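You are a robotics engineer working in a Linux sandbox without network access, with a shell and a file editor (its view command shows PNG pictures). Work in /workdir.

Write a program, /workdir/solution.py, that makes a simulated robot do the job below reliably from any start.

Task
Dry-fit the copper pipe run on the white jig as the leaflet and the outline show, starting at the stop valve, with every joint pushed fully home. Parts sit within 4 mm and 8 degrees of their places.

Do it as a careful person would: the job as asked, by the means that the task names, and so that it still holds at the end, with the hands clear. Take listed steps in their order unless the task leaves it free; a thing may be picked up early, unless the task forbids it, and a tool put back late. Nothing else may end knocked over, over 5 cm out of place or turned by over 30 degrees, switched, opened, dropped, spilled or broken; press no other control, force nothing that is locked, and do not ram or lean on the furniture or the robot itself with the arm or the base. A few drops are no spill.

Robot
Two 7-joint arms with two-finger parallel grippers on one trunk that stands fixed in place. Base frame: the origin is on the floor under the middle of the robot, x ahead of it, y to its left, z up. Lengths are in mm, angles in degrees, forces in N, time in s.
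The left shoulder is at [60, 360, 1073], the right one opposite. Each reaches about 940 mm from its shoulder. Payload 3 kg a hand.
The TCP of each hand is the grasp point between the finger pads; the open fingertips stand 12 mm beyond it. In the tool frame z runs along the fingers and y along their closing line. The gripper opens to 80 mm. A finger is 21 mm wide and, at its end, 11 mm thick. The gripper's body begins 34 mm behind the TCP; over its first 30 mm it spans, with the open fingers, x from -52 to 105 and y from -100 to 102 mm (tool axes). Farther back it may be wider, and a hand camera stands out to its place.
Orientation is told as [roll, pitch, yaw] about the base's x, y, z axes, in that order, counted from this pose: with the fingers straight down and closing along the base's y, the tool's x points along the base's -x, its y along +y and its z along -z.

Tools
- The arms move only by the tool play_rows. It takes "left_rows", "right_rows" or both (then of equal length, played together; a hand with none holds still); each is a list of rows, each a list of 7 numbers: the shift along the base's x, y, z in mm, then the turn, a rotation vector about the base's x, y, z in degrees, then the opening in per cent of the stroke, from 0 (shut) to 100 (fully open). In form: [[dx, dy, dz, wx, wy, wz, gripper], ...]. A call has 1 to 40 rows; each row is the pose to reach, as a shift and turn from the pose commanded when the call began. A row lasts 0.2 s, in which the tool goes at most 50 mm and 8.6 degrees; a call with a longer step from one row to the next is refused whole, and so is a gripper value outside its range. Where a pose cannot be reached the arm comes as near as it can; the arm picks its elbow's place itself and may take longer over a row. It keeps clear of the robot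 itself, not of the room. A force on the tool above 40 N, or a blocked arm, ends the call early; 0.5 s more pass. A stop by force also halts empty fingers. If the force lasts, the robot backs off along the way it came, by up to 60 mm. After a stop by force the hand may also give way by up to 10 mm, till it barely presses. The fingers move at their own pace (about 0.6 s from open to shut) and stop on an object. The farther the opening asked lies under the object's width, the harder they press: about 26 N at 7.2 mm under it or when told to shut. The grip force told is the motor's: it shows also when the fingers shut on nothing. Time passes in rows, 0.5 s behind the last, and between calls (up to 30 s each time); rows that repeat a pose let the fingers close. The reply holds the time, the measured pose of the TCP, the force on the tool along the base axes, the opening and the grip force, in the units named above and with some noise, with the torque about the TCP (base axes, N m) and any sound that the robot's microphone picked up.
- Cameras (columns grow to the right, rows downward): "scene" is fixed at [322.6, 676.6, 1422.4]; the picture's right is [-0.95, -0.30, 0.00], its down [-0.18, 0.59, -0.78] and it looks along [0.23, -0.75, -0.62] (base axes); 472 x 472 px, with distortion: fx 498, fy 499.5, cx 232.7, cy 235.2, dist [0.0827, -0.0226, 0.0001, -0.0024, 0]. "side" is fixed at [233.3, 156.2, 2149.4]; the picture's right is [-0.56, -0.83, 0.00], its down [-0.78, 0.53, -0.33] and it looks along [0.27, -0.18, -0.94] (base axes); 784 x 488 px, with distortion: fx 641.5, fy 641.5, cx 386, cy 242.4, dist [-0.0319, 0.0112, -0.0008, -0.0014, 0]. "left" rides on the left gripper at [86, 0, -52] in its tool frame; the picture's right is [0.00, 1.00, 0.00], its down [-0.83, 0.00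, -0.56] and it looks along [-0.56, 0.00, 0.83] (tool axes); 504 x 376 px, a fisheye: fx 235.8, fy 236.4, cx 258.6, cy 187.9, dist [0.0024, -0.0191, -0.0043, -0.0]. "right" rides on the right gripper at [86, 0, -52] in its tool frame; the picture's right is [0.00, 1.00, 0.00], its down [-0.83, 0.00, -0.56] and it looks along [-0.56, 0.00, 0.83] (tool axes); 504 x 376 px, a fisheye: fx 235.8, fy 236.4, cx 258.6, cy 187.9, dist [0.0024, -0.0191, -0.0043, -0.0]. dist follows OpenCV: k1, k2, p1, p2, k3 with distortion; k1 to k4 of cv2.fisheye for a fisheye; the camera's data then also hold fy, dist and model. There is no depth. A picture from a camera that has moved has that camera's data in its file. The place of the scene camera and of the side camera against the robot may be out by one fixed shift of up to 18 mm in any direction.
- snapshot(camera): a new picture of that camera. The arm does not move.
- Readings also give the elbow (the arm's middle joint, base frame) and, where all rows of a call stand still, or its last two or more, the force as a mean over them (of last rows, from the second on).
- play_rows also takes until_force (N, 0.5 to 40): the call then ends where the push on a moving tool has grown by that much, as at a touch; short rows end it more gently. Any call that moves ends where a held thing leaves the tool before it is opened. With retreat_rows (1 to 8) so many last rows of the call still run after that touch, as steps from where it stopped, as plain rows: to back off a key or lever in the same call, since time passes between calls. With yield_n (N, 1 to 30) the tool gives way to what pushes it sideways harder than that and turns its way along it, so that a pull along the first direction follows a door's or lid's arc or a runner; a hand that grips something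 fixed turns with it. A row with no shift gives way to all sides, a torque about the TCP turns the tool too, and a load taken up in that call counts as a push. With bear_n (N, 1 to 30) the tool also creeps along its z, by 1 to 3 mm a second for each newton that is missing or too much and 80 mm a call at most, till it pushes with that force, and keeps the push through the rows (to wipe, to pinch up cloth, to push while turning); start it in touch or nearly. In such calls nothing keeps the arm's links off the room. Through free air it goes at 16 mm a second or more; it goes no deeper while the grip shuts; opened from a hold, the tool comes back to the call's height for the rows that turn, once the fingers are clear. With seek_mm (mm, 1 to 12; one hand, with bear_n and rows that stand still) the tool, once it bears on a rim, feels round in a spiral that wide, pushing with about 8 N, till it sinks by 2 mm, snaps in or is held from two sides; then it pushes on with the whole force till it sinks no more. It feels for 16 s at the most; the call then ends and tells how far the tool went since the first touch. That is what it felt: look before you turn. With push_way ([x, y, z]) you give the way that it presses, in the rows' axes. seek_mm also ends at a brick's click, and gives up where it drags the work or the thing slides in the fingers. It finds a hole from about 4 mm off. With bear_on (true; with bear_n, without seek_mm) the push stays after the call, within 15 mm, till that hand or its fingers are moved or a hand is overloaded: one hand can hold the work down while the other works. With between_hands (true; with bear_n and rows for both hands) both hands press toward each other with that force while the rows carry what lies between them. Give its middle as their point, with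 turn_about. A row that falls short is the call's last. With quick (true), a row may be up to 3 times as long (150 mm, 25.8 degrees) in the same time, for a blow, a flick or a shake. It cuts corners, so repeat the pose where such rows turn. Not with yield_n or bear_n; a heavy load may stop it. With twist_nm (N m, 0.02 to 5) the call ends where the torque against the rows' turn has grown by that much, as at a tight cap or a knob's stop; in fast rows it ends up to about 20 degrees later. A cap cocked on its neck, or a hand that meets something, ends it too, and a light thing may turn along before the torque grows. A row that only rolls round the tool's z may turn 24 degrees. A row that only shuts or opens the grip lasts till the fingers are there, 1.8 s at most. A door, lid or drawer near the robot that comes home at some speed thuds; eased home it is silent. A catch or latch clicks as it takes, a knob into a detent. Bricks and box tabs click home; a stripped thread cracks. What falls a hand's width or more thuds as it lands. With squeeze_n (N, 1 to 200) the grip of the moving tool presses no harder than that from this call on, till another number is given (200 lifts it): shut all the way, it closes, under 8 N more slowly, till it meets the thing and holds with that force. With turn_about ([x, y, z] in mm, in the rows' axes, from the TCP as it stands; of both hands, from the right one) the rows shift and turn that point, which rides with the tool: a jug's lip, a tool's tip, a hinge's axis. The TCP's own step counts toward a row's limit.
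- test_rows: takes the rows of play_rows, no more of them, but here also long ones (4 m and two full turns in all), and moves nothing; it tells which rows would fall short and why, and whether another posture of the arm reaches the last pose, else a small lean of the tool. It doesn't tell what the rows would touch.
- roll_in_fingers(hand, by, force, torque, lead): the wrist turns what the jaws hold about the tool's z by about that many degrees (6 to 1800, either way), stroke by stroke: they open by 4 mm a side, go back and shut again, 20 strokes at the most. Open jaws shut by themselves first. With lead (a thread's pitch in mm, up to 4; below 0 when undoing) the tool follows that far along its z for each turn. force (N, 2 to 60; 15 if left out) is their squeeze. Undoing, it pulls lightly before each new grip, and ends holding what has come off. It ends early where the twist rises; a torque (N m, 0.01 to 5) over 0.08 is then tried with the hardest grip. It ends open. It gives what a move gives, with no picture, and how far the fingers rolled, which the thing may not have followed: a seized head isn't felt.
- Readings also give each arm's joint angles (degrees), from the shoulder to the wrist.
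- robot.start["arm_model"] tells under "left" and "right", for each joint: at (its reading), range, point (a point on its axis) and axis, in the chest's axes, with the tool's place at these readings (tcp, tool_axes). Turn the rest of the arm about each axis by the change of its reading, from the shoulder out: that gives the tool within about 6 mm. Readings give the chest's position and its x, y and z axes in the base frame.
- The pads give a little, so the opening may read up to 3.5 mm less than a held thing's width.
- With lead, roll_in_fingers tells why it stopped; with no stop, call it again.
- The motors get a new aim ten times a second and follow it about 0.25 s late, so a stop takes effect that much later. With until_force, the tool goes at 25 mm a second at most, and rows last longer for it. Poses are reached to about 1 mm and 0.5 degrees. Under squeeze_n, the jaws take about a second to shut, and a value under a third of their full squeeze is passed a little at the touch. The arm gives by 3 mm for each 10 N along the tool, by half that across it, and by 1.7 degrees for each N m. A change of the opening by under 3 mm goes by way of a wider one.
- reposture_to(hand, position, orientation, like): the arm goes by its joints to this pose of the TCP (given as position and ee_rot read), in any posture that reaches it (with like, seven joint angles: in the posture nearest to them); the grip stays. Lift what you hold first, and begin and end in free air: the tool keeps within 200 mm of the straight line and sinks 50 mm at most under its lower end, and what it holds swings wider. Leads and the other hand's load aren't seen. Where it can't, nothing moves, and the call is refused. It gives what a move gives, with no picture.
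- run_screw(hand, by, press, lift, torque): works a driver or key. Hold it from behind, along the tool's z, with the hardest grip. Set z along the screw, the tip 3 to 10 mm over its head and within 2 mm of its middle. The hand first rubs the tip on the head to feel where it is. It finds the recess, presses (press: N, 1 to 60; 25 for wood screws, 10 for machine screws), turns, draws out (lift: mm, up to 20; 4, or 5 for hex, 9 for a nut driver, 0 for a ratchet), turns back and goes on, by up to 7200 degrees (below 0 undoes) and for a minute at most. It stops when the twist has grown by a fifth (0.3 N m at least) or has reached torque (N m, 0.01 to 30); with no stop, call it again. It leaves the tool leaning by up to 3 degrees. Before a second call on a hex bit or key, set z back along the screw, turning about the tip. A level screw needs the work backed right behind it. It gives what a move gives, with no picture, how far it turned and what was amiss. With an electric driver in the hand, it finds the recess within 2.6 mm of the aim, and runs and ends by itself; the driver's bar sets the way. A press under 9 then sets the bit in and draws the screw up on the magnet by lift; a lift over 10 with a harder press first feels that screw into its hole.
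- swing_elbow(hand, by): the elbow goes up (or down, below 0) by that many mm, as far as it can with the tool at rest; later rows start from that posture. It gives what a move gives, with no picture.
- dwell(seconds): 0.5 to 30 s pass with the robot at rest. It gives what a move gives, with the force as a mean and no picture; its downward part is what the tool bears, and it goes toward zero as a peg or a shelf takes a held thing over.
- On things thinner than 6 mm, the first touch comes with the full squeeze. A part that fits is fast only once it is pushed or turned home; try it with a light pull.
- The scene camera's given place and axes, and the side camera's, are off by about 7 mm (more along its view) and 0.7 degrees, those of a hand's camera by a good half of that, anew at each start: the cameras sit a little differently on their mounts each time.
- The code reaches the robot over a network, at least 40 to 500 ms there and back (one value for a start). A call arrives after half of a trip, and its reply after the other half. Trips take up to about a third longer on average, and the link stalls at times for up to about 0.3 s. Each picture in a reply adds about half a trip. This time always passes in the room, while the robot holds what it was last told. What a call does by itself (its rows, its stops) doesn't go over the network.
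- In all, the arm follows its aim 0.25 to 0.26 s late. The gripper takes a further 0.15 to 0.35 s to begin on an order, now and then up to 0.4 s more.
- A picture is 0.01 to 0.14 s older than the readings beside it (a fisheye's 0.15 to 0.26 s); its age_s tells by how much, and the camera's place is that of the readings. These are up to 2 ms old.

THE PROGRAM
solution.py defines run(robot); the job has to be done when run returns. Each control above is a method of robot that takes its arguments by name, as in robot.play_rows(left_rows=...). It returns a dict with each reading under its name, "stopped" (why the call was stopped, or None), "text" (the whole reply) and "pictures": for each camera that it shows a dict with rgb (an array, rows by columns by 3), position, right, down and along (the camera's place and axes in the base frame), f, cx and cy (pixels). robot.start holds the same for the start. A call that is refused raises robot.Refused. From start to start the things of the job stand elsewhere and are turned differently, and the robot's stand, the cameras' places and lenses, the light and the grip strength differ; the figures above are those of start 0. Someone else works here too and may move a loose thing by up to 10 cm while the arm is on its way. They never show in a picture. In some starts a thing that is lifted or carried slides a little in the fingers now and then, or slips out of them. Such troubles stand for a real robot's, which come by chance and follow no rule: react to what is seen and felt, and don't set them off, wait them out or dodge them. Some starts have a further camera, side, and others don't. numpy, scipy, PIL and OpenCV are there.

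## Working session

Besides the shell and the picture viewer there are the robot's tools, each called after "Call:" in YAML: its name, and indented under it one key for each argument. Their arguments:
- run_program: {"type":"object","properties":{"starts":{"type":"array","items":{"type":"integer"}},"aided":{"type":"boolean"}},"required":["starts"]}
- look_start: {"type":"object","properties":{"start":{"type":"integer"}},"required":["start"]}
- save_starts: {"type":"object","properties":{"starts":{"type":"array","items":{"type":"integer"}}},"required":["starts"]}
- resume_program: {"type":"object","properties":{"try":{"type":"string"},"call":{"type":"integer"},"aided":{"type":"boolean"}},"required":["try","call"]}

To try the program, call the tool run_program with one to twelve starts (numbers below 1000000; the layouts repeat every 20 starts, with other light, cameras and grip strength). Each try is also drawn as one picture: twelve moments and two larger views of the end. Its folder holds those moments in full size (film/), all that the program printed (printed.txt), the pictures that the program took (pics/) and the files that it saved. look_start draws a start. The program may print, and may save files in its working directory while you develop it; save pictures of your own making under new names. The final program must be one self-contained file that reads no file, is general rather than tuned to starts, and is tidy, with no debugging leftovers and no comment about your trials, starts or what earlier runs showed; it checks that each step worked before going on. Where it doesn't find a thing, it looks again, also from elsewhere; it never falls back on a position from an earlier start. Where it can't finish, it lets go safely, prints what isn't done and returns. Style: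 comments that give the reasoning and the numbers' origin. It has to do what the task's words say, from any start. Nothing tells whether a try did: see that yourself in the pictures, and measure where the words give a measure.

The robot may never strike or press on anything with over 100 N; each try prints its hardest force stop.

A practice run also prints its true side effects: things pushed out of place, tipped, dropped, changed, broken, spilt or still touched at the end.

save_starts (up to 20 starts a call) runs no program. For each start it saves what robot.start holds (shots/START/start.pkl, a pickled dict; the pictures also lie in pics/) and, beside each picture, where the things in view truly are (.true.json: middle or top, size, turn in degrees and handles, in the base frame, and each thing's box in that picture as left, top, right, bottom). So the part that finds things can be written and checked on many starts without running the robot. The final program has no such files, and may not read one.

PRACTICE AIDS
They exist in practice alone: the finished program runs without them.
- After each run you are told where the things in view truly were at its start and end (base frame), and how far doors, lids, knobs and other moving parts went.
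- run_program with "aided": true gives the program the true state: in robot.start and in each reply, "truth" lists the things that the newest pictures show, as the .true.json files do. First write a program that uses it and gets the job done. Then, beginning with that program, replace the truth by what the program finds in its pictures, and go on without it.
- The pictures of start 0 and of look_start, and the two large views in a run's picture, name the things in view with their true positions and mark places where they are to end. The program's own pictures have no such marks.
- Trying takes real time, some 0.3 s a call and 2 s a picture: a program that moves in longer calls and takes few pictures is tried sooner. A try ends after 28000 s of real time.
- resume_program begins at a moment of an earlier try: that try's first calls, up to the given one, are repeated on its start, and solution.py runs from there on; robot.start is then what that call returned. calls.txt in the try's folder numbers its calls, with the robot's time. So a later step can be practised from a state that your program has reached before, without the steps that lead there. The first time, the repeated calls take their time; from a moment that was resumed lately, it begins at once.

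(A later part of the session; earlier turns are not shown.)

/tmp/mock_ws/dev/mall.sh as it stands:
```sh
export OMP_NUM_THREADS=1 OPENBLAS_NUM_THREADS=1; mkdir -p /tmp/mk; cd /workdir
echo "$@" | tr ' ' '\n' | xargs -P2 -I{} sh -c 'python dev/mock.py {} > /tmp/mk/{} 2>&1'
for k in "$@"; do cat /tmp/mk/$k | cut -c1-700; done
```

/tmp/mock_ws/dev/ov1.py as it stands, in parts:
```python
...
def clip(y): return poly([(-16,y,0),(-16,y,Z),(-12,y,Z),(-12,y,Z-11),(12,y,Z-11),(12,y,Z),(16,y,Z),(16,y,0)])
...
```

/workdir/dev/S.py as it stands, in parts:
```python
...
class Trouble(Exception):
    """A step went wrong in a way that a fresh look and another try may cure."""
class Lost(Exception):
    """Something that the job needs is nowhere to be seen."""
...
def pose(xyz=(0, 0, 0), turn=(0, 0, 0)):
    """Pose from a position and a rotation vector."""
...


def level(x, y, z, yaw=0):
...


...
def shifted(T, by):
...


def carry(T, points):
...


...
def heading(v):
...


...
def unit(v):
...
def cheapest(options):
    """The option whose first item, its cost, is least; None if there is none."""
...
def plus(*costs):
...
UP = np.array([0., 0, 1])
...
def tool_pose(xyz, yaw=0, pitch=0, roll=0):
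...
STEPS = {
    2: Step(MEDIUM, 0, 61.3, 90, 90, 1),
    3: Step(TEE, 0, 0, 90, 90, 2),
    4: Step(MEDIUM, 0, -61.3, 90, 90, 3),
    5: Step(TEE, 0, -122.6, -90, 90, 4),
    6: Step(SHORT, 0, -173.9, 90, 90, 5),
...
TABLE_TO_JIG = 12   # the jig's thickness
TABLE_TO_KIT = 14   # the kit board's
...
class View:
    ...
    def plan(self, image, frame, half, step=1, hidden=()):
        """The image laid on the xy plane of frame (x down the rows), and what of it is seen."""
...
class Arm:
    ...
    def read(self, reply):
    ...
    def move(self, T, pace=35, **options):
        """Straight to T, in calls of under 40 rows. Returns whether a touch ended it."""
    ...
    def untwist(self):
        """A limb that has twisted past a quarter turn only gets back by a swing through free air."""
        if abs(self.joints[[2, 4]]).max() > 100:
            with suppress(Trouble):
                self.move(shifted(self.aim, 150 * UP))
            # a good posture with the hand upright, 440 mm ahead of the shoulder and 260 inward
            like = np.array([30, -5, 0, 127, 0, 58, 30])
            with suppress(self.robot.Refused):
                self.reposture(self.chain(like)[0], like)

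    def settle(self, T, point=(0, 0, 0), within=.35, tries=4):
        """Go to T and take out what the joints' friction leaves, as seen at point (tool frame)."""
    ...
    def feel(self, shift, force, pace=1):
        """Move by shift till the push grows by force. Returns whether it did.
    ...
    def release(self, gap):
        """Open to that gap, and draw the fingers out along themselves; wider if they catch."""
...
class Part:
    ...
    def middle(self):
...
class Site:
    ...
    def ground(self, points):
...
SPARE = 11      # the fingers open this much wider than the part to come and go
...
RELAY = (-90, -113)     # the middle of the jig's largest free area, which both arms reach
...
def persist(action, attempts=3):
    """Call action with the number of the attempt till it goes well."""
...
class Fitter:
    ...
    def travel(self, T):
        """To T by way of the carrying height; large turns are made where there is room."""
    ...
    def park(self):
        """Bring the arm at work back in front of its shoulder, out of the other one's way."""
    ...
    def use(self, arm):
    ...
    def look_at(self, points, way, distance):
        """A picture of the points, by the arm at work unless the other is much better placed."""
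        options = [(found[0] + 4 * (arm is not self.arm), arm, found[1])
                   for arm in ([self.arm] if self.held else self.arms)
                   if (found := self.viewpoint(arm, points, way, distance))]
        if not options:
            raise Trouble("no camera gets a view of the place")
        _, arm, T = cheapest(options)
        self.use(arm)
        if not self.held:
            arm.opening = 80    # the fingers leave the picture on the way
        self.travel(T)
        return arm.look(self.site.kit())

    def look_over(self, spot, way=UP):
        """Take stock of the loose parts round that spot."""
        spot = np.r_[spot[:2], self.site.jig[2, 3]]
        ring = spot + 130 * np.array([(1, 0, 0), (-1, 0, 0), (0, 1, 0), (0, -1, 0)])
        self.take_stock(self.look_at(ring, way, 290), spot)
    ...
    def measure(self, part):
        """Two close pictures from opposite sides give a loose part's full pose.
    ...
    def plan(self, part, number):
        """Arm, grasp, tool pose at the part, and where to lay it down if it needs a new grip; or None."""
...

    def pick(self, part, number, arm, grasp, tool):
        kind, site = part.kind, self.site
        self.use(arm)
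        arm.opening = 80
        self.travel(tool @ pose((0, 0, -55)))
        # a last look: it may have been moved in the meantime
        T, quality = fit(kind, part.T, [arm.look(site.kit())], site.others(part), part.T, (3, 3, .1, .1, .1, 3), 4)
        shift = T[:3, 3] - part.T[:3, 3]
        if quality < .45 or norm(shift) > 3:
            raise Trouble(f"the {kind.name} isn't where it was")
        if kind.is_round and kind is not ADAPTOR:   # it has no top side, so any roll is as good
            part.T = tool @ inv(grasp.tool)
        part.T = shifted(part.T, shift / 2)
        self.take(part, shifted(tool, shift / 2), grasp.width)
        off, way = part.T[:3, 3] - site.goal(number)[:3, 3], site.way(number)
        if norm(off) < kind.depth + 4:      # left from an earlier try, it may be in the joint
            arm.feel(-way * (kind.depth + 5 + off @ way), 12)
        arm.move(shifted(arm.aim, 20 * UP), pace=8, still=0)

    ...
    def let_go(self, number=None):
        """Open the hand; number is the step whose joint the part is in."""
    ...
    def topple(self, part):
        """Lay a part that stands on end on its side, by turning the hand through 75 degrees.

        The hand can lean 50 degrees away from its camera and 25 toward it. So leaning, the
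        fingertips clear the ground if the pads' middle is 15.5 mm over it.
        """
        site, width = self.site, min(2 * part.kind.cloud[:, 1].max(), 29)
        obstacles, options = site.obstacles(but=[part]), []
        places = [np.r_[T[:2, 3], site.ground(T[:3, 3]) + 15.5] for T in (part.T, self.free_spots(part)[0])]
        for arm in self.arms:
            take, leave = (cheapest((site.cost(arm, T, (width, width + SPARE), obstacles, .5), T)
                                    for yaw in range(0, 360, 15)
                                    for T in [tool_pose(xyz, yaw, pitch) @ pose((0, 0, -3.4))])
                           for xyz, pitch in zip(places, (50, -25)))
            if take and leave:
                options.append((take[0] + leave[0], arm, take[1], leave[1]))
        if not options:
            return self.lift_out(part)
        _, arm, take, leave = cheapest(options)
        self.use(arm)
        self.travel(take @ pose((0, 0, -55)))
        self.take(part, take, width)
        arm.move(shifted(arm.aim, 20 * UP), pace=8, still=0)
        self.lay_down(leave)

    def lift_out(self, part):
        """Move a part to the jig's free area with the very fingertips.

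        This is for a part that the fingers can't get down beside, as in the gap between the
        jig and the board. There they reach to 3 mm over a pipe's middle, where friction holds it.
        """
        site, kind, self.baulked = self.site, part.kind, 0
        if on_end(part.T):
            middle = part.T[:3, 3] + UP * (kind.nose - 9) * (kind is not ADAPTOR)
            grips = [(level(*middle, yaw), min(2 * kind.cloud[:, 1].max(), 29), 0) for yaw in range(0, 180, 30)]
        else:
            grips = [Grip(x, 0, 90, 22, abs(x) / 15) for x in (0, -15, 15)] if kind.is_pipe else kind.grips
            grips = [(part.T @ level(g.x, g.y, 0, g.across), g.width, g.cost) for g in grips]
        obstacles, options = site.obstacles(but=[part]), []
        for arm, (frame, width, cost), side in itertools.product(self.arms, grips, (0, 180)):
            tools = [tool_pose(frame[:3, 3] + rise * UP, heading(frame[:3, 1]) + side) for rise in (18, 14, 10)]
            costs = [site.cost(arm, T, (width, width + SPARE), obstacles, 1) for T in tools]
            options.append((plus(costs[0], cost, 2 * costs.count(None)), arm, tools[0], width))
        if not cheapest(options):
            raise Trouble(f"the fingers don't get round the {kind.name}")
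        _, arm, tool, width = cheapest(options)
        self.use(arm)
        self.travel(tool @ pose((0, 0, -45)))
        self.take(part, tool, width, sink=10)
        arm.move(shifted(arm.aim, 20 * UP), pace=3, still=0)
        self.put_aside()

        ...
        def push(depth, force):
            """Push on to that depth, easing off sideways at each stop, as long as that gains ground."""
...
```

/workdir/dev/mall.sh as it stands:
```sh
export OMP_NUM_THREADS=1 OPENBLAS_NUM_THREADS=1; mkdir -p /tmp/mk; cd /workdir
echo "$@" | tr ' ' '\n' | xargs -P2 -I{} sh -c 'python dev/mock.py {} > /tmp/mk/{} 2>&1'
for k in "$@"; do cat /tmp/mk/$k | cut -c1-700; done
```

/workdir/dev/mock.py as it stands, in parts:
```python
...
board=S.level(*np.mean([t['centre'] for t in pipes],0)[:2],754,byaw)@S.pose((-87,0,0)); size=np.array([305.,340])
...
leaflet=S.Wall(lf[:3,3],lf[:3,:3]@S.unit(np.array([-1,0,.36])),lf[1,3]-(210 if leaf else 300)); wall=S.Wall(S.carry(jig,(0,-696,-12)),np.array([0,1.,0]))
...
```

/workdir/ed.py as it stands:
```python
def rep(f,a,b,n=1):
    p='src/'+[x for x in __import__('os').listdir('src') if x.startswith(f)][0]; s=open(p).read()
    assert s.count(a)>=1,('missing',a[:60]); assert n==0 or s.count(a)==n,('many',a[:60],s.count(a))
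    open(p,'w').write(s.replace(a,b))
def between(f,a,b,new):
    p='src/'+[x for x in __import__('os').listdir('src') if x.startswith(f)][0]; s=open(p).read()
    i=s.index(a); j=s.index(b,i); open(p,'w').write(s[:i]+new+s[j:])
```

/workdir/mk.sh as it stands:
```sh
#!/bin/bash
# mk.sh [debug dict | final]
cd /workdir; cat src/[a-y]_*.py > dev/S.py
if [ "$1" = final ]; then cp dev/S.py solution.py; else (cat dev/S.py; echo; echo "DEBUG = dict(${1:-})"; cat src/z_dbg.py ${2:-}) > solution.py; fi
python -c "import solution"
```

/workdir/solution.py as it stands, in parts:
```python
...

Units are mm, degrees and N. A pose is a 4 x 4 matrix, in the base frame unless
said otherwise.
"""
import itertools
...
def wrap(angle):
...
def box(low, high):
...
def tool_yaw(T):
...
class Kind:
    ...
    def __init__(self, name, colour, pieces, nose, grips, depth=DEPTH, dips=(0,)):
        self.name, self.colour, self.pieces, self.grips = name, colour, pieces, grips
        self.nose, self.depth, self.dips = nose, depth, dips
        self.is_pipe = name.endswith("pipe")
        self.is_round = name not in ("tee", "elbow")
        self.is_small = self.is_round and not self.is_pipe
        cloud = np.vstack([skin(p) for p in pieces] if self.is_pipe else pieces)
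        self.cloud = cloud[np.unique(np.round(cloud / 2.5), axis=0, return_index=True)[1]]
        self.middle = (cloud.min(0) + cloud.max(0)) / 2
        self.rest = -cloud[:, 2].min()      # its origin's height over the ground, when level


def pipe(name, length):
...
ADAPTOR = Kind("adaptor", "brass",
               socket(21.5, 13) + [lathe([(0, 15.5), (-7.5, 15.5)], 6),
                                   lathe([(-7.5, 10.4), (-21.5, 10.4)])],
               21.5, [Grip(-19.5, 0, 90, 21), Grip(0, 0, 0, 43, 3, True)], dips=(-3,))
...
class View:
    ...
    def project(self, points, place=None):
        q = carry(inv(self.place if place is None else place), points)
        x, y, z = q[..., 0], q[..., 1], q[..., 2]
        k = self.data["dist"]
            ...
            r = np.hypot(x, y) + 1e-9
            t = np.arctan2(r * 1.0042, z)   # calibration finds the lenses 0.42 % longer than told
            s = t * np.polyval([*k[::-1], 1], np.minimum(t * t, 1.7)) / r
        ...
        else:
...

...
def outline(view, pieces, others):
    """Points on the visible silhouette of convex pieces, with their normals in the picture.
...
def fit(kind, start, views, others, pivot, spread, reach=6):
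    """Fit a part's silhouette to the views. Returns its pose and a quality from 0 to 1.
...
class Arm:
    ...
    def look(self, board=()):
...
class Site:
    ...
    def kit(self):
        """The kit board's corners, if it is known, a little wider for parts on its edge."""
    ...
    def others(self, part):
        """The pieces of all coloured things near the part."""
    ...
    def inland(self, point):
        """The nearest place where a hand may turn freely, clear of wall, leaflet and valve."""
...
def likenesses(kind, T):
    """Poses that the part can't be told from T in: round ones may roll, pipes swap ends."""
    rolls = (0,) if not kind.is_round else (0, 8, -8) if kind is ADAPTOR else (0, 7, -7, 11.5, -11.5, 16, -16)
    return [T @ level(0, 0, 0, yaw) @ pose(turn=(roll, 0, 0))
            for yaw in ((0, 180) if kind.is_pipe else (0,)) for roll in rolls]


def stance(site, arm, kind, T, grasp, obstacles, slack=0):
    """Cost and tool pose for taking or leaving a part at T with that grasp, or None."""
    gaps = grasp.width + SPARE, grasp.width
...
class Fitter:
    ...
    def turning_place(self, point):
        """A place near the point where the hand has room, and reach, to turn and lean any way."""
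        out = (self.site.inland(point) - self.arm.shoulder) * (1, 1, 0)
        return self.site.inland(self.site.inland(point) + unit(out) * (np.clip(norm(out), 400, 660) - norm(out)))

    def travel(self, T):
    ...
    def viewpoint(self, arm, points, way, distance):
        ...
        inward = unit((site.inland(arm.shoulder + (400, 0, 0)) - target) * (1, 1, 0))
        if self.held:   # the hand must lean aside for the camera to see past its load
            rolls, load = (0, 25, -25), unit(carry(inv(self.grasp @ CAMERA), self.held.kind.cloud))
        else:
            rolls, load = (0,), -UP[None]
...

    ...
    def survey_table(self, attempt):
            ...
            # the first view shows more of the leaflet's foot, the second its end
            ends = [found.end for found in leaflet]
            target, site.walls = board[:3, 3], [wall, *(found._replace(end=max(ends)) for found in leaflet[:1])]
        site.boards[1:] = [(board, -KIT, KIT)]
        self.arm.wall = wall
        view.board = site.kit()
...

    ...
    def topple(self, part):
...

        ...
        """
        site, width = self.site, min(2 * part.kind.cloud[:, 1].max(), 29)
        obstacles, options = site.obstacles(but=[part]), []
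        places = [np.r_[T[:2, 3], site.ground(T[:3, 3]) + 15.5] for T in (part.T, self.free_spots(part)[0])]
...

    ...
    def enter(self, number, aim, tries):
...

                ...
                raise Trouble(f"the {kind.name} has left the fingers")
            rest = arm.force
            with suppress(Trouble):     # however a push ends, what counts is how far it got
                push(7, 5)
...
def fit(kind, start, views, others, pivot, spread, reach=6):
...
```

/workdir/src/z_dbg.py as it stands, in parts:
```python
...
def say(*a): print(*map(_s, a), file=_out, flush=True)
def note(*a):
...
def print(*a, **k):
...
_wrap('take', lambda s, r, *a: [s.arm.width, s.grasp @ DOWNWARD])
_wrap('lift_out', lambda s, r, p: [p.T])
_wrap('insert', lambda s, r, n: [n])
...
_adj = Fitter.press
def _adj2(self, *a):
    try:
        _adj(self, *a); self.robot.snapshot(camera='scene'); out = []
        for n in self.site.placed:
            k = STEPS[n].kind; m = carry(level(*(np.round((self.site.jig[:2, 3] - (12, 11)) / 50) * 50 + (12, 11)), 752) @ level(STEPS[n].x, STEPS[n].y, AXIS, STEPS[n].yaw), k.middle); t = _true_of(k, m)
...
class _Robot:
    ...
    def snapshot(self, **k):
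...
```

```bash
cd /workdir; export PYTHONPATH=$PYTHONPATH:/workdir; python - <<'E'
from ed import *
rep('h_','''    def lift_out(self, part):
        """Move a part to the jig's free area with the very fingertips.

        This is for a part that the fingers can't get down beside, as in the gap between the
        jig and the board. There they reach to 3 mm over a pipe's middle, where friction holds it.
        """
''','''    def shove(self, part):
        """Slide a pipe along the edge of the jig or the board till an end stands out to be gripped.

        In the gap between the two, the fingers don't get down to its middle. Shut, they skim
        2.7 mm over the board and meet the top 5 mm of its end. Returns whether there is a way.
        """
        site, kind, (x, y, z) = self.site, part.kind, part.T[:3, 3]
        obstacles, axis, options = site.obstacles(but=[part]), part.T[:3, 0], []
        height = site.jig[2, 3] - TABLE_TO_JIG + TABLE_TO_KIT + 2.7 + 12
        edges = [frame @ level(0, 0, 0, yaw) for frame, *_ in site.boards for yaw in (0, 90, 180, 270)]
        for way in (edge[:3, 0] for edge in edges if abs(edge[:3, 0] @ axis) > .9):
            for far in range(15, 330, 15):
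                end = level(x, y, z, heading(way)) @ pose((far + kind.nose - 9, 0, 0))
                if site.ground(end[:3, 3]) > z or norm(obstacles[:, :3] - end[:3, 3], axis=1).min() < 10:
                    break
                if any(site.cost(arm, end @ tool_pose(3.4 * UP, yaw), [22 + SPARE], obstacles) is not None
                       for arm in self.arms for yaw in (0, 180)):
                    behind = (x, y, height) - np.sign(way @ axis) * kind.nose * axis - 18 * way
                    for arm, yaw in itertools.product(self.arms, (0, 90, 180, 270)):
                        path = [tool_pose(behind + way * s, heading(way) + yaw) for s in np.linspace(0, far + 15, 9)]
                        cost = plus(far / 10, *(site.cost(arm, T, [0], obstacles) for T in path))
                        options.append((cost, arm, path[0], way * (far + 15)))
                    break
        if cheapest(options):
            _, arm, start, shift = cheapest(options)
            self.point_down(arm, start)
            self.focus, self.baulked = part.middle() + shift, 0
            arm.feel(shift, 6, pace=3)
            arm.move(shifted(arm.aim, -4 * unit(shift)), still=0)
            arm.release(0)
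        return bool(cheapest(options))

    def lift_out(self, part):
        """Move a part that no usual grip gets at to the jig's free area, with the very fingertips."""
''')
rep('h_','''        self.use(arm)
        start = shifted(touch, -way * lag)
        arm.opening = 0
        self.travel(start @ pose((0, 0, -45)))
        arm.settle(start @ pose((0, 0, -30)), within=.6, tries=2)
        if arm.feel(start[:3, 2] * 30, 7, pace=3):
            site.misses.append((start, 2))
            arm.release(0)
            raise Trouble(f"the fingers met something behind the {kind.name}")
''','''        self.point_down(arm, shifted(touch, -way * lag))
''')
rep('h_','''    def pick(self, part, number, arm, grasp, tool):''','''    def point_down(self, arm, tool):
        """Bring the shut fingers down to that pose, by feel, for a push."""
        self.use(arm)
        arm.opening = 0
        self.travel(tool @ pose((0, 0, -45)))
        arm.settle(tool @ pose((0, 0, -30)), within=.6, tries=2)
        if arm.feel(tool[:3, 2] * 30, 7, pace=3):
            self.site.misses.append((tool, 2))
            arm.release(0)
            raise Trouble("the fingers met something on their way down")

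    def pick(self, part, number, arm, grasp, tool):''')
rep('h_','''            else:
                self.lift_out(part)
''','''            elif not (kind.is_pipe and part.T[2, 3] < site.jig[2, 3] + 3 and self.shove(part)):
                self.lift_out(part)
''')
E
sed -i "s/^_wrap('lift_out'/_wrap('shove', lambda s, r, p: [r, s.focus])\n_wrap('lift_out'/" src/z_dbg.py
cat > dev/x4.py <<'E'

def _plant(self, number, x, frac, yaw):
    kind = STEPS[number].kind; site = self.site
    part = min((p for p in site.loose if p.kind is kind), key=lambda p: norm(p.middle() - carry(site.jig, (*RELAY, 0))))
    self.focus = part.middle(); self.measure(part)
    arm, grasp, tool, relay = self.plan(part, number)
    self.pick(part, number, arm, grasp, tool)
    ys = np.arange(-266, -400, -1); g = site.ground(carry(site.jig, np.c_[np.full(len(ys), x), ys, 0 * ys])); edge = ys[(g > site.jig[2, 3]).argmax()]
    r = 11.5 if kind.is_pipe else 15 if kind.is_round else 24
    y = (-264 - r) * (1 - frac) + (edge + r) * frac
    if edge + r > -264 - r: y = (edge - 264) / 2
    opts = []
    for a in (0, 180):
        T = site.jig @ level(x, y, kind.rest + 4, yaw + a) @ pose(-kind.middle); S = T @ self.grasp
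        opts.append((site.cost(arm, shifted(S, 15 * UP), [self.width], site.obstacles()), S))
    S = (cheapest(opts) or opts[0])[1]
    self.travel(shifted(S, 35 * UP)); arm.feel(-28 * UP, 4, pace=3) or arm.feel(-24 * UP, 3, pace=1); self.let_go()
    say('PLANTED', number, kind.name, 'edge', edge, 'y', y, inv(site.jig) @ part.T)
    self.look_over(self.focus)
PLANT = {2: (40, .5, 0), 3: (-20, .5, 0), 4: (-40, 1, 0)}
_ds = Fitter.do_step
def _ds2(self, number, again):
    if number > 4: raise Lost('enough')
    if number in PLANT and not again: _plant(self, number, *PLANT.pop(number))
    _ds(self, number, again)
Fitter.do_step = _ds2
E
./mk.sh "" dev/x4.py
```

```text
(no output)
```

Call:
run_program:
  starts: [13]
  aided: true

```text
start 13: the program ran to its end; ended at 928 s after 540 calls; force stops 0; side effects: none; picture: runs/038_start13/film.png
truly, at the start (base frame, mm): medium copper pipe middle [628.0, -456.0, 765.0], turned -92.0 degrees; beaded copper tee middle [520.0, -335.0, 769.0], turned -92.0 degrees; medium copper pipe middle [632.0, -306.0, 765.0], turned -92.0 degrees; beaded copper tee middle [428.0, -351.0, 769.0], turned 24.0 degrees; short copper pipe middle [623.0, -606.0, 765.0], turned -92.0 degrees; beaded copper elbow middle [517.0, -434.0, 769.0], turned -92.0 degrees; long copper pipe middle [625.0, -556.0, 765.0], turned -92.0 degrees; copper stop end middle [513.0, -518.0, 769.0], turned -92.0 degrees; short copper pipe middle [631.0, -356.0, 765.0], turned -92.0 degrees; beaded copper elbow middle [429.0, -434.0, 770.0], turned 91.0 degrees; long copper pipe middle [629.0, -406.0, 765.0], turned -92.0 degrees; copper stop end middle [512.0, -584.0, 769.0], turned -92.0 degrees; short copper pipe middle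 [626.0, -506.0, 765.0], turned -92.0 degrees; brass tap adaptor middle [439.0, -516.0, 768.0], turned -92.0 degrees; thread cap middle [431.0, -582.0, 767.0], turned -92.0 degrees; copper kit board middle [540.0, -453.0, 750.0], turned -92.0 degrees
truly, at the end (base frame, mm): medium copper pipe middle [562.0, 72.0, 766.0], turned 0.0 degrees; beaded copper tee middle [552.0, 11.0, 767.0], turned 90.0 degrees; medium copper pipe middle [562.0, -50.0, 766.0], turned 0.0 degrees; beaded copper tee middle [428.0, -350.0, 769.0], turned 24.0 degrees; short copper pipe middle [623.0, -606.0, 765.0], turned -92.0 degrees; beaded copper elbow middle [517.0, -434.0, 769.0], turned -92.0 degrees; long copper pipe middle [625.0, -556.0, 765.0], turned -92.0 degrees; copper stop end middle [513.0, -519.0, 769.0], turned -92.0 degrees; short copper pipe middle [631.0, -356.0, 765.0], turned -92.0 degrees; beaded copper elbow middle [430.0, -436.0, 770.0], turned 89.0 degrees; long copper pipe middle [629.0, -406.0, 765.0], turned -92.0 degrees; copper stop end middle [511.0, -584.0, 769.0], turned -92.0 degrees; short copper pipe middle [626.0, -506.0, 765.0], turned -92.0 degrees; brass tap adaptor middle [440.0, -516.0, 768.0], turned -92.0 degrees; thread cap middle [431.0, -582.0, 767.0], turned -92.0 degrees
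Step 2: the medium pipe isn't where it was.
Stopped: enough.
Not done: step 5 (tee), 6 (short pipe), 7 (elbow), 8 (long pipe), 9 (stop end), 10 (short pipe), 11 (elbow), 12 (long pipe), 13 (stop end), 14 (short pipe), 15 (adaptor), 16 (thread cap)
```

```bash
cd /workdir; cut -c1-330 runs/038_start13/trace.txt
```

```text
cal [556.0 8.0 752.0 0.0 0.0 0.0] [0, 0, 0, 0, 0, 0, 0, 0, 0, 1, 1, 1, 1, 1, 1, 1, 1, 1]
171s survey_jig [8] [561.4 10.9 751.0 0.0 0.0 0.1] [-2.1 3.8 -1.0 -0.1 0.7 -0.1] [1.06, 1.0, 0.9] [-2.5 2.2 3.1 0.1 -0.1 -0.4] [1.03, 1.0, 0.93]
220s take_stock [3] 14 v 23 medi(632,-306,-2) shor(626,-506,-2) medi(627,-456,-2) shor(623,-606,178) shor(630,-356,-1) elbo(508,-424,-91) long(624,-556,-2) long(629,-406,-1) tee(431,-359,24) thre(431,-582,176) stop(512,-519,0) elbo(439,-443,94) stop(511,-584,177) adap(439,-517,179)
220s survey_table [8] [0.0 -696.0 -12.0] [-0.0, 1.0, 0.0] -inf [201.7 0.0 -12.0] [-0.94, 0.06, 0.34] -497.62 [-22.0 -466.0 2.0 0.0 0.0 -2.0] [153 168]
   measured 0.85 0.84
247s measure [1] medium pipe [631.4 -306.1 764.0 0.0 0.0 -1.6] 0.67 # 12 true [0.6 0.1 1.0] -92.00 90
247s plan [1] 2 right [-39.0 0.0 3.4 0.0 -0.0 0.0] at [592.4 -305.0 767.4 0.0 0.0 -1.6]
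   pick # 13 1.00 [0.3 -0.1 -0.0 -0.0 0.0 0.1]
270s take [0] 20.80 [-39.0 0.0 3.4 0.0 -0.0 -0.0]
PLANTED 2 medium pipe edge -301 y -282.50 [40.3 -282.5 11.4 0.0 0.1 -0.1]
293s take_stock [2] 15 v 27 shor(626,-506,-2) medi(627,-456,-2) shor(623,-606,178) elbo(508,-424,-91) long(624,-556,-2) tee(431,-359,24) thre(431,-582,176) stop(512,-519,0) elbo(439,-443,94) stop(511,-584,177) adap(439,-517,179) long(629,-406,-1) shor(630,-356,-1) tee(511,-335,-92) medi(602,-272,0)
   measured 0.91 0.91
310s measure [1] medium pipe [603.1 -271.8 749.9 -0.0 1.1 -0.2] 0.73 # 24 true [0.9 0.8 1.1] -90.00 90
310s plan [7] no plan
347s shove [0] True [393.3 -264.9 749.9]
353s take_stock [1] 15 v 30 shor(626,-506,-2) medi(627,-456,-2) shor(623,-606,178) elbo(508,-424,-91) long(624,-556,-2) thre(431,-582,176) stop(512,-519,0) elbo(439,-443,94) stop(511,-584,177) adap(439,-517,179) long(629,-406,-1) shor(630,-356,-1) medi(603,-272,-0) tee(431,-359,24) tee(511,-335,-92)
   measured 0.03 0.03
370s PRINT Step 2: the medium pipe isn't where it was.
378s take_stock [2] 14 v 33 shor(626,-506,-2) medi(627,-456,-2) shor(623,-606,178) elbo(508,-424,-91) long(624,-556,-2) thre(431,-582,176) stop(512,-519,0) elbo(439,-443,94) stop(511,-584,177) adap(439,-517,179) tee(431,-359,24) long(629,-406,-1) shor(630,-356,-1) tee(511,-335,-92)
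   measured 0.80 0.80
396s measure [2] medium pipe [627.0 -455.9 763.9 -0.0 0.0 -1.6] 0.64 # 54 true [1.0 -0.1 1.1] -92.00 90
396s plan [1] 2 right [-39.0 0.0 3.4 0.0 -0.0 0.0] at [588.1 -454.8 767.3 -0.0 0.0 -1.6]
   pick # 55 0.98 [0.2 -0.2 -0.0 -0.0 0.0 0.1]
418s take [0] 20.80 [-39.0 0.0 3.4 -0.0 -0.0 0.0]
   hold 0.86 1.45 [-2.3 0.7 0.8 -0.0 0.5 -0.3] # 56 true [-0.7 0.3 -0.6] 90
   fair 0.84
   tight [-0.8 0.7 -0.2 -0.0 0.0 -0.2]
   in [19.8 0.1 0.2]
458s insert [0] 2
   seen 2 0.56 gap -0.10 [0.3 0.1 -0.0 -0.0 -0.0 -0.1] # 61 true [0.8 -0.2 0.5] 0.00
   measured 0.87 0.87
477s measure [1] tee [510.6 -334.6 767.5 0.0 -0.0 -91.7] 0.86 # 69 true [0.1 -0.1 1.5] -92.00 0
477s plan [0] 3 right [-0.0 29.0 3.4 0.0 -0.0 90.0] at [539.6 -335.5 770.9 -0.0 -0.0 -1.7]
   pick # 70 0.90 [-0.1 0.2 -0.0 -0.0 -0.0 0.1]
500s take [0] 28.40 [0.0 29.0 3.4 0.0 -0.0 90.0]
PLANTED 3 tee edge -298 y -281.00 [-20.8 -290.1 16.3 0.1 0.1 0.2]
527s take_stock [2] 15 v 42 shor(626,-506,-2) shor(623,-606,178) elbo(508,-424,-91) long(624,-556,-2) thre(431,-582,176) stop(512,-519,0) elbo(439,-443,94) stop(511,-584,177) adap(439,-517,179) long(629,-406,-1) tee(431,-359,24) shor(630,-356,-1) tee(541,-279,0) medi(399,-261,-2)
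   measured 0.75 0.75
544s measure [1] tee [542.0 -277.9 766.6 0.7 1.9 2.1] 0.75 # 75 true [0.3 -0.3 0.3] 2.00 3
544s plan [0] 3 right [-0.0 29.0 3.4 0.0 -0.0 90.0] at [541.0 -249.0 770.3 1.9 -0.7 92.1]
   pick # 76 0.73 [-0.0 0.4 0.0 -0.0 0.0 -0.0]
564s take [0] 28.90 [0.0 29.0 3.4 0.0 -0.0 90.0]
   hold 0.78 2.59 [-1.7 0.6 0.4 0.2 2.2 -0.7] # 77 true [0.2 -0.4 -0.8] 2
   fair 0.77
   tight [-1.6 0.5 -0.2 0.3 1.0 -0.4]
     stop [1.9 -0.4 1.1] [1.3 0.1 -4.6]
     stop [18.9 -0.3 1.4] [-0.1 0.1 -2.7]
   in [18.9 -0.2 1.3]
611s insert [0] 3
   seen 3 0.65 gap 0.08 [1.2 -0.1 -0.0 0.0 0.0 0.5] # 82 true [1.9 0.1 1.5] 1.00
   measured 0.82 0.81
638s measure [1] medium pipe [399.2 -261.4 750.0 0.0 0.0 -2.1] 0.65 # 96 true [0.8 0.4 1.0] -92.00 90
638s plan [1] 4 left [-39.0 -0.0 3.4 0.0 -0.0 180.0] at [360.2 -260.0 753.4 -0.0 -0.0 177.9]
   pick # 97 0.86 [1.3 0.2 -0.0 0.0 -0.0 -0.1]
690s take [0] 20.70 [-39.0 0.0 3.4 0.0 -0.0 180.0]
PLANTED 4 medium pipe edge -298 y -286.50 [-39.9 -286.4 11.9 0.0 0.0 -0.0]
716s take_stock [2] 15 v 51 shor(626,-506,-2) shor(623,-606,178) long(624,-556,-2) thre(431,-582,176) stop(512,-519,0) stop(511,-584,177) adap(439,-517,179) long(629,-406,-1) shor(630,-356,-1) tee(431,-359,24) elbo(509,-423,-90) elbo(413,-435,-86) medi(523,-271,-1)
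   measured 0.84 0.84
733s measure [2] medium pipe [522.8 -270.5 750.1 -0.0 -0.0 -1.0] 0.66 # 109 true [-0.8 -0.5 0.9] -91.00 90
733s plan [9] no plan
791s shove [1] True [402.9 -266.5 750.1]
798s take_stock [1] 15 v 54 shor(626,-506,-2) shor(623,-606,178) long(624,-556,-2) thre(431,-582,176) stop(512,-519,0) stop(511,-584,177) adap(439,-517,179) long(629,-406,-1) shor(630,-356,-1) elbo(509,-423,-90) elbo(413,-435,-86) tee(431,-359,24) medi(410,-267,-3)
   measured 0.83 0.83
815s measure [1] medium pipe [410.4 -266.1 749.9 -0.0 -0.0 -2.1] 0.68 # 121 true [0.6 0.1 1.1] -92.00 90
815s plan [1] 4 left [-39.0 -0.0 3.4 0.0 -0.0 180.0] at [371.5 -264.7 753.3 0.0 0.0 177.9]
   pick # 122 0.94 [1.1 -0.0 -0.0 0.0 -0.0 0.0]
865s take [0] 20.70 [-39.0 0.0 3.4 0.0 -0.0 180.0]
   hold 0.91 0.78 [0.5 0.3 -0.4 0.0 0.2 0.1] # 123 true [0.9 0.1 -1.7] 90
   fair 0.92
   tight [0.5 0.3 -0.2 0.0 0.2 0.1]
     straight [0.0 -0.0 1.2] [6.4 1.9 0.6] [-0.6 -1.1 0.3]
   in [20.7 1.3 -0.4]
908s insert [1] 4
   seen 4 0.95 gap -1.26 [0.3 1.2 -0.0 -0.0 -0.0 -0.1] # 129 true [0.5 0.4 0.5] 0.00
913s PRINT Stopped: enough.
928s PRINT Not done: step 5 (tee), 6 (short pipe), 7 (elbow), 8 (long pipe), 9 (stop end), 10 (short pipe), 11 (elbow), 12 (long pipe), 13 (stop end), 14 (short pipe), 15 (adaptor), 16 (thread cap)
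```

```bash
cd /workdir; export PYTHONPATH=$PYTHONPATH:/workdir; python - <<'E'
from ed import *
between('h_','''    def shove(self, part):''','''    def lift_out(self, part):''','''    def shove(self, part):
        """Slide a pipe along the edge of the jig or the board till an end stands out to be gripped.

        In the gap between the two, the fingers don't get down to its middle. Shut, they skim
        2.7 mm over the board and meet the top 5 mm of its end. Returns whether there is a way.
        """
        site, kind, middle, axis = self.site, part.kind, part.T[:3, 3], part.T[:3, 0]
        obstacles, options = site.obstacles(but=[part]), []
        height = site.jig[2, 3] - TABLE_TO_JIG + TABLE_TO_KIT + 2.7 + 12

        def needed(way):
            """How far it has to go that way, with 15 mm to spare; None if something is in the way."""
            for far in range(15, 330, 15):
                end = middle + way * (far + kind.nose - 9)
                if site.ground(end) > end[2] or norm(obstacles[:, :3] - end, axis=1).min() < 10:
                    return None
                grips = [tool_pose(end + 3.4 * UP, heading(way) + yaw) for yaw in (0, 180)]
                if cheapest([site.cost(arm, T, [22 + SPARE], obstacles)] for arm in self.arms for T in grips):
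                    return far + 15

        for (frame, *_), side in itertools.product(site.boards, (0, 90, 180, 270)):
            way = (frame @ level(0, 0, 0, side))[:3, 0]
            if abs(way @ axis) > .9 and (far := needed(way)):
                x, y, _ = middle - np.sign(way @ axis) * kind.nose * axis - 18 * way
                for arm, yaw in itertools.product(self.arms, (0, 90, 180, 270)):
                    start = tool_pose((x, y, height), heading(way) + yaw)
                    costs = [site.cost(arm, shifted(start, way * s), [0], obstacles)
                             for s in np.linspace(0, far, 9)]
                    options.append((plus(far / 10, *costs), arm, start, way * far))
        if not cheapest(options):
            return False
        _, arm, start, shift = cheapest(options)
        self.point_down(arm, start)
        arm.feel(shift, 6, pace=3)
        part.T = shifted(part.T, (arm.tool - start)[:3, 3])
        self.focus, self.baulked = part.middle(), 0
        arm.move(shifted(arm.aim, -4 * unit(shift)), still=0)
        arm.release(0)
        return True

''')
rep('h_','''        with suppress(Trouble):
            self.park()
        missing''','''        with suppress(Trouble):
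            persist(lambda _: self.park())
        missing''')
E
cat > mk.sh <<'E'
#!/bin/bash
# mk.sh [debug dict | final]
cd /workdir; cat src/[a-y]_*.py > dev/S.py
if [ "$1" = final ]; then grep -v '^ *note(' dev/S.py | python -c "import sys;print(sys.stdin.read().rstrip())" > solution.py; else (cat dev/S.py; echo; echo "DEBUG = dict(${1:-})"; cat src/z_dbg.py ${2:-}) > solution.py; fi
python -c "import solution"
E
./mk.sh final; grep -n "note" solution.py; awk 'length>108 {print FILENAME": "FNR": "length": "$0}' src/[a-y]_*.py | grep -v "note("; python -m pyflakes solution.py 2>&1 | head; wc solution.py
```

```text
src/f_site.py: 48: 111:         return [carry(frame, box((*(low - 10), 0), (*(high + 10), 0))) for frame, low, high in self.boards[1:]]
src/g_plan.py: 44: 110:     rolls = (0,) if not kind.is_round else (0, 8, -8) if kind is ADAPTOR else (0, 7, -7, 11.5, -11.5, 16, -16)
src/h_job.py: 75: 113:         return self.site.inland(self.site.inland(point) + unit(out) * (np.clip(norm(out), 400, 660) - norm(out)))
src/h_job.py: 144: 115:                     options.append((plus(site.cost(arm, T, [self.width if self.held else 80], obstacles), 8 * give,
src/h_job.py: 227: 112:             target, site.walls = board[:3, 3], [wall, *(found._replace(end=max(ends)) for found in leaflet[:1])]
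src/h_job.py: 352: 112:                             options.append((.3 * (cost + leave[0]) + onward[0] + 3, arm, grasp, tool, leave[1]))
src/h_job.py: 416: 115:         T, quality = fit(kind, part.T, [arm.look(site.kit())], site.others(part), part.T, (3, 3, .1, .1, .1, 3), 4)
src/h_job.py: 544: 110:                 if cheapest([site.cost(arm, T, [22 + SPARE], obstacles)] for arm in self.arms for T in grips):
src/h_job.py: 572: 112:             grips = [(level(*middle, yaw), min(2 * kind.cloud[:, 1].max(), 29), 0) for yaw in range(0, 180, 30)]
src/h_job.py: 578: 112:             tools = [tool_pose(frame[:3, 3] + rise * UP, heading(frame[:3, 1]) + side) for rise in (18, 14, 10)]
src/h_job.py: 704: 116:         view.hand += [carry(self.arm.tool @ inv(self.grasp), p) for p in self.held.kind.pieces] if self.held else []
python3.13: No module named pyflakes
  2156  14542 108630 solution.py
```

```bash
cd /workdir; export PYTHONPATH=$PYTHONPATH:/workdir; python - <<'E'
from ed import *
rep('a_','''Units are mm, degrees and N. A pose is a 4 x 4 matrix, in the base frame unless
said otherwise.
''','''The hand cameras are first calibrated on the jig's printed outline, and the loose parts are
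found by colour and shape. Then, in the leaflet's order, each part is measured from close by,
gripped, checked in the fingers, felt into its joint, pushed home and inspected. Whatever goes
wrong leads to a fresh look and another try. At the end the whole run is pushed together and
measured against the outline.

Units are mm, degrees and N. A pose is a 4 x 4 matrix, in the base frame unless said otherwise.
Choices are made by costs: 0 is ideal, 1 a slight drawback, and None means impossible.
''')
rep('c_','''            t = np.arctan2(r * 1.0042, z)   # calibration finds the lenses 0.42 % longer than told''','''            t = np.arctan2(r * 1.0042, z)   # by the outline's size, the lenses enlarge 0.42 % more''')
rep('f_','''        return [carry(frame, box((*(low - 10), 0), (*(high + 10), 0))) for frame, low, high in self.boards[1:]]''','''        return [carry(frame, box((*(low - 10), 0), (*(high + 10), 0)))
                for frame, low, high in self.boards[1:]]''')
rep('g_','''    """Poses that the part can't be told from T in: round ones may roll, pipes swap ends."""
    rolls = (0,) if not kind.is_round else (0, 8, -8) if kind is ADAPTOR else (0, 7, -7, 11.5, -11.5, 16, -16)
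''','''    """Poses that the part can't be told from T in: round ones may roll, pipes swap ends.

    Rolled by more than 16 degrees, the hand's body would come down on the parts beside.
    """
    rolls = (0, 7, -7, 11.5, -11.5, 16, -16) if kind.is_round else (0,)
    if kind is ADAPTOR:     # it has to end up resting on a flat of its hexagon
        rolls = (0, 8, -8)
''')
rep('h_','''        """A place near the point where the hand has room, and reach, to turn and lean any way."""
        out = (self.site.inland(point) - self.arm.shoulder) * (1, 1, 0)
        return self.site.inland(self.site.inland(point) + unit(out) * (np.clip(norm(out), 400, 660) - norm(out)))
''','''        """A place near the point where the hand has room to turn and lean any way.

        By the arm's lengths, it has the reach for that from 400 to 660 mm off the shoulder.
        """
        point = self.site.inland(point)
        out = (point - self.arm.shoulder) * (1, 1, 0)
        return self.site.inland(point + unit(out) * (np.clip(norm(out), 400, 660) - norm(out)))
''')
rep('h_','''                    options.append((plus(site.cost(arm, T, [self.width if self.held else 80], obstacles), 8 * give,
                                         (abs(pitch) + abs(roll)) / 40,
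                                         abs(wrap(yaw - tool_yaw(arm.aim))) / 60), T))
''','''                    cost = site.cost(arm, T, [self.width if self.held else 80], obstacles)
                    effort = (abs(pitch) + abs(roll)) / 40 + abs(wrap(yaw - tool_yaw(arm.aim))) / 60
                    options.append((plus(cost, effort, 8 * give), T))
''')
rep('h_','''            ends = [found.end for found in leaflet]
            target, site.walls = board[:3, 3], [wall, *(found._replace(end=max(ends)) for found in leaflet[:1])]
''','''            ends = [found.end for found in leaflet]
            site.walls = [wall, *(found._replace(end=max(ends)) for found in leaflet[:1])]
            target = board[:3, 3]
''')
rep('h_','''                            options.append((.3 * (cost + leave[0]) + onward[0] + 3, arm, grasp, tool, leave[1]))
''','''                            cost = .3 * (cost + leave[0]) + onward[0] + 3
                            options.append((cost, arm, grasp, tool, leave[1]))
''')
rep('h_','''        T, quality = fit(kind, part.T, [arm.look(site.kit())], site.others(part), part.T, (3, 3, .1, .1, .1, 3), 4)
''','''        view = arm.look(site.kit())
        T, quality = fit(kind, part.T, [view], site.others(part), part.T, (3, 3, .1, .1, .1, 3), 4)
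''')
rep('h_','''                if cheapest([site.cost(arm, T, [22 + SPARE], obstacles)] for arm in self.arms for T in grips):
''','''                if any(site.cost(arm, T, [22 + SPARE], obstacles) for arm in self.arms for T in grips):
''')
rep('h_','''            grips = [(level(*middle, yaw), min(2 * kind.cloud[:, 1].max(), 29), 0) for yaw in range(0, 180, 30)]
''','''            grips = [(level(*middle, yaw), kind.girth, 0) for yaw in range(0, 180, 30)]
''')
rep('h_','''        site, width = self.site, min(2 * part.kind.cloud[:, 1].max(), 29)
''','''        site, width = self.site, part.kind.girth
''')
rep('b_','''        self.rest = -cloud[:, 2].min()      # its origin's height over the ground, when level
''','''        self.rest = -cloud[:, 2].min()      # its origin's height over the ground, when level
        self.girth = min(2 * self.cloud[:, 1].max(), 29)    # a round part's width between the pads
''')
rep('h_','''            tools = [tool_pose(frame[:3, 3] + rise * UP, heading(frame[:3, 1]) + side) for rise in (18, 14, 10)]
''','''            yaw = heading(frame[:3, 1]) + side
            tools = [tool_pose(frame[:3, 3] + rise * UP, yaw) for rise in (18, 14, 10)]
''')
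rep('h_','''        view.hand += [carry(self.arm.tool @ inv(self.grasp), p) for p in self.held.kind.pieces] if self.held else []
''','''        if self.held:
            view.hand += [carry(self.arm.tool @ inv(self.grasp), p) for p in self.held.kind.pieces]
''')
rep('h_','''        the arm''' if False else '''            rest = arm.force
            with suppress(Trouble):     # however''','''            rest = arm.force
            with suppress(Trouble):     # however''')
E
./mk.sh final; awk 'length>108 {print FILENAME": "FNR": "length": "$0}' solution.py; python - <<'E'
import ast,re
s=open('/workdir/solution.py').read(); t=ast.parse(s)
names=[n.name for n in ast.walk(t) if isinstance(n,(ast.FunctionDef,ast.ClassDef))]+[x.id for n in t.body if isinstance(n,ast.Assign) for tt in n.targets for x in ast.walk(tt) if isinstance(x,ast.Name)]+[a.asname or a.name for n in t.body if isinstance(n,(ast.Import,ast.ImportFrom)) for a in n.names]
print([n for n in names if len(re.findall(r'\b'+n+r'\b',s))<2])
for f in ast.walk(t):
    if isinstance(f,ast.FunctionDef):
        st={x.id for x in ast.walk(f) if isinstance(x,ast.Name) and isinstance(x.ctx,ast.Store)}|{a.arg for a in f.args.args}; ld={x.id for x in ast.walk(f) if isinstance(x,ast.Name) and isinstance(x.ctx,ast.Load)}
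        if st-ld-{'_','self'}: print(f.name,st-ld)
E
./mk.sh; bash dev/mall.sh 14 17 | grep -v "^2:90"
```

```text
['QUARTER']
== 14 (562, 161)
The run is fitted and checked.
2r 3r 4r 5r 6r> 6l 7r 8r 9r 10r 11r> 11r 12r 13r> 13l 14r> 14r 15r 16r> 16r | sim 2974s cpu 97 {'repost': 142, 'look': 122} {'viewpoint': 12, 'plan': 39, 'press': 10}
{'elbow-wall': 39, 'wrist-wall': 13, 'wrist-table': 71, 'twist': 49, 'limit': 8, 'hand-wall': 6, 'hand-leaflet': 6, 'hands': 268, 'room': 8, 'load': 16}
== 17 (612, 161)
The run is fitted and checked.
2r 3r 4r 5r 6r 7r 8r 9r 10r 11l> 11l 12r> 12l 13r> 13l 14r> 14r 15r 16r> 16r | sim 3037s cpu 102 {'repost': 157, 'look': 122} {'viewpoint': 12, 'plan': 43, 'press': 11}
{'elbow-wall': 42, 'wrist-wall': 28, 'wrist-table': 93, 'twist': 58, 'limit': 11, 'hand-wall': 11, 'hands': 350, 'hand-leaflet': 7, 'room': 8, 'load': 16}
```

```bash
cd /workdir; sed -i '/^QUARTER = /d' src/b_parts.py; python - <<'E'
p='/workdir/src/z_dbg.py'; s=open(p).read()
s=s.replace("        _adj(self, *a); self.robot.snapshot(camera='scene'); out = []\n","        _adj(self, *a); out = []\n        if not _truth[0]: return\n        self.robot.snapshot(camera='scene')\n")
open(p,'w').write(s)
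E
./mk.sh; rm -rf src_bak6; cp -r src src_bak6
```

```text
(no output)
```

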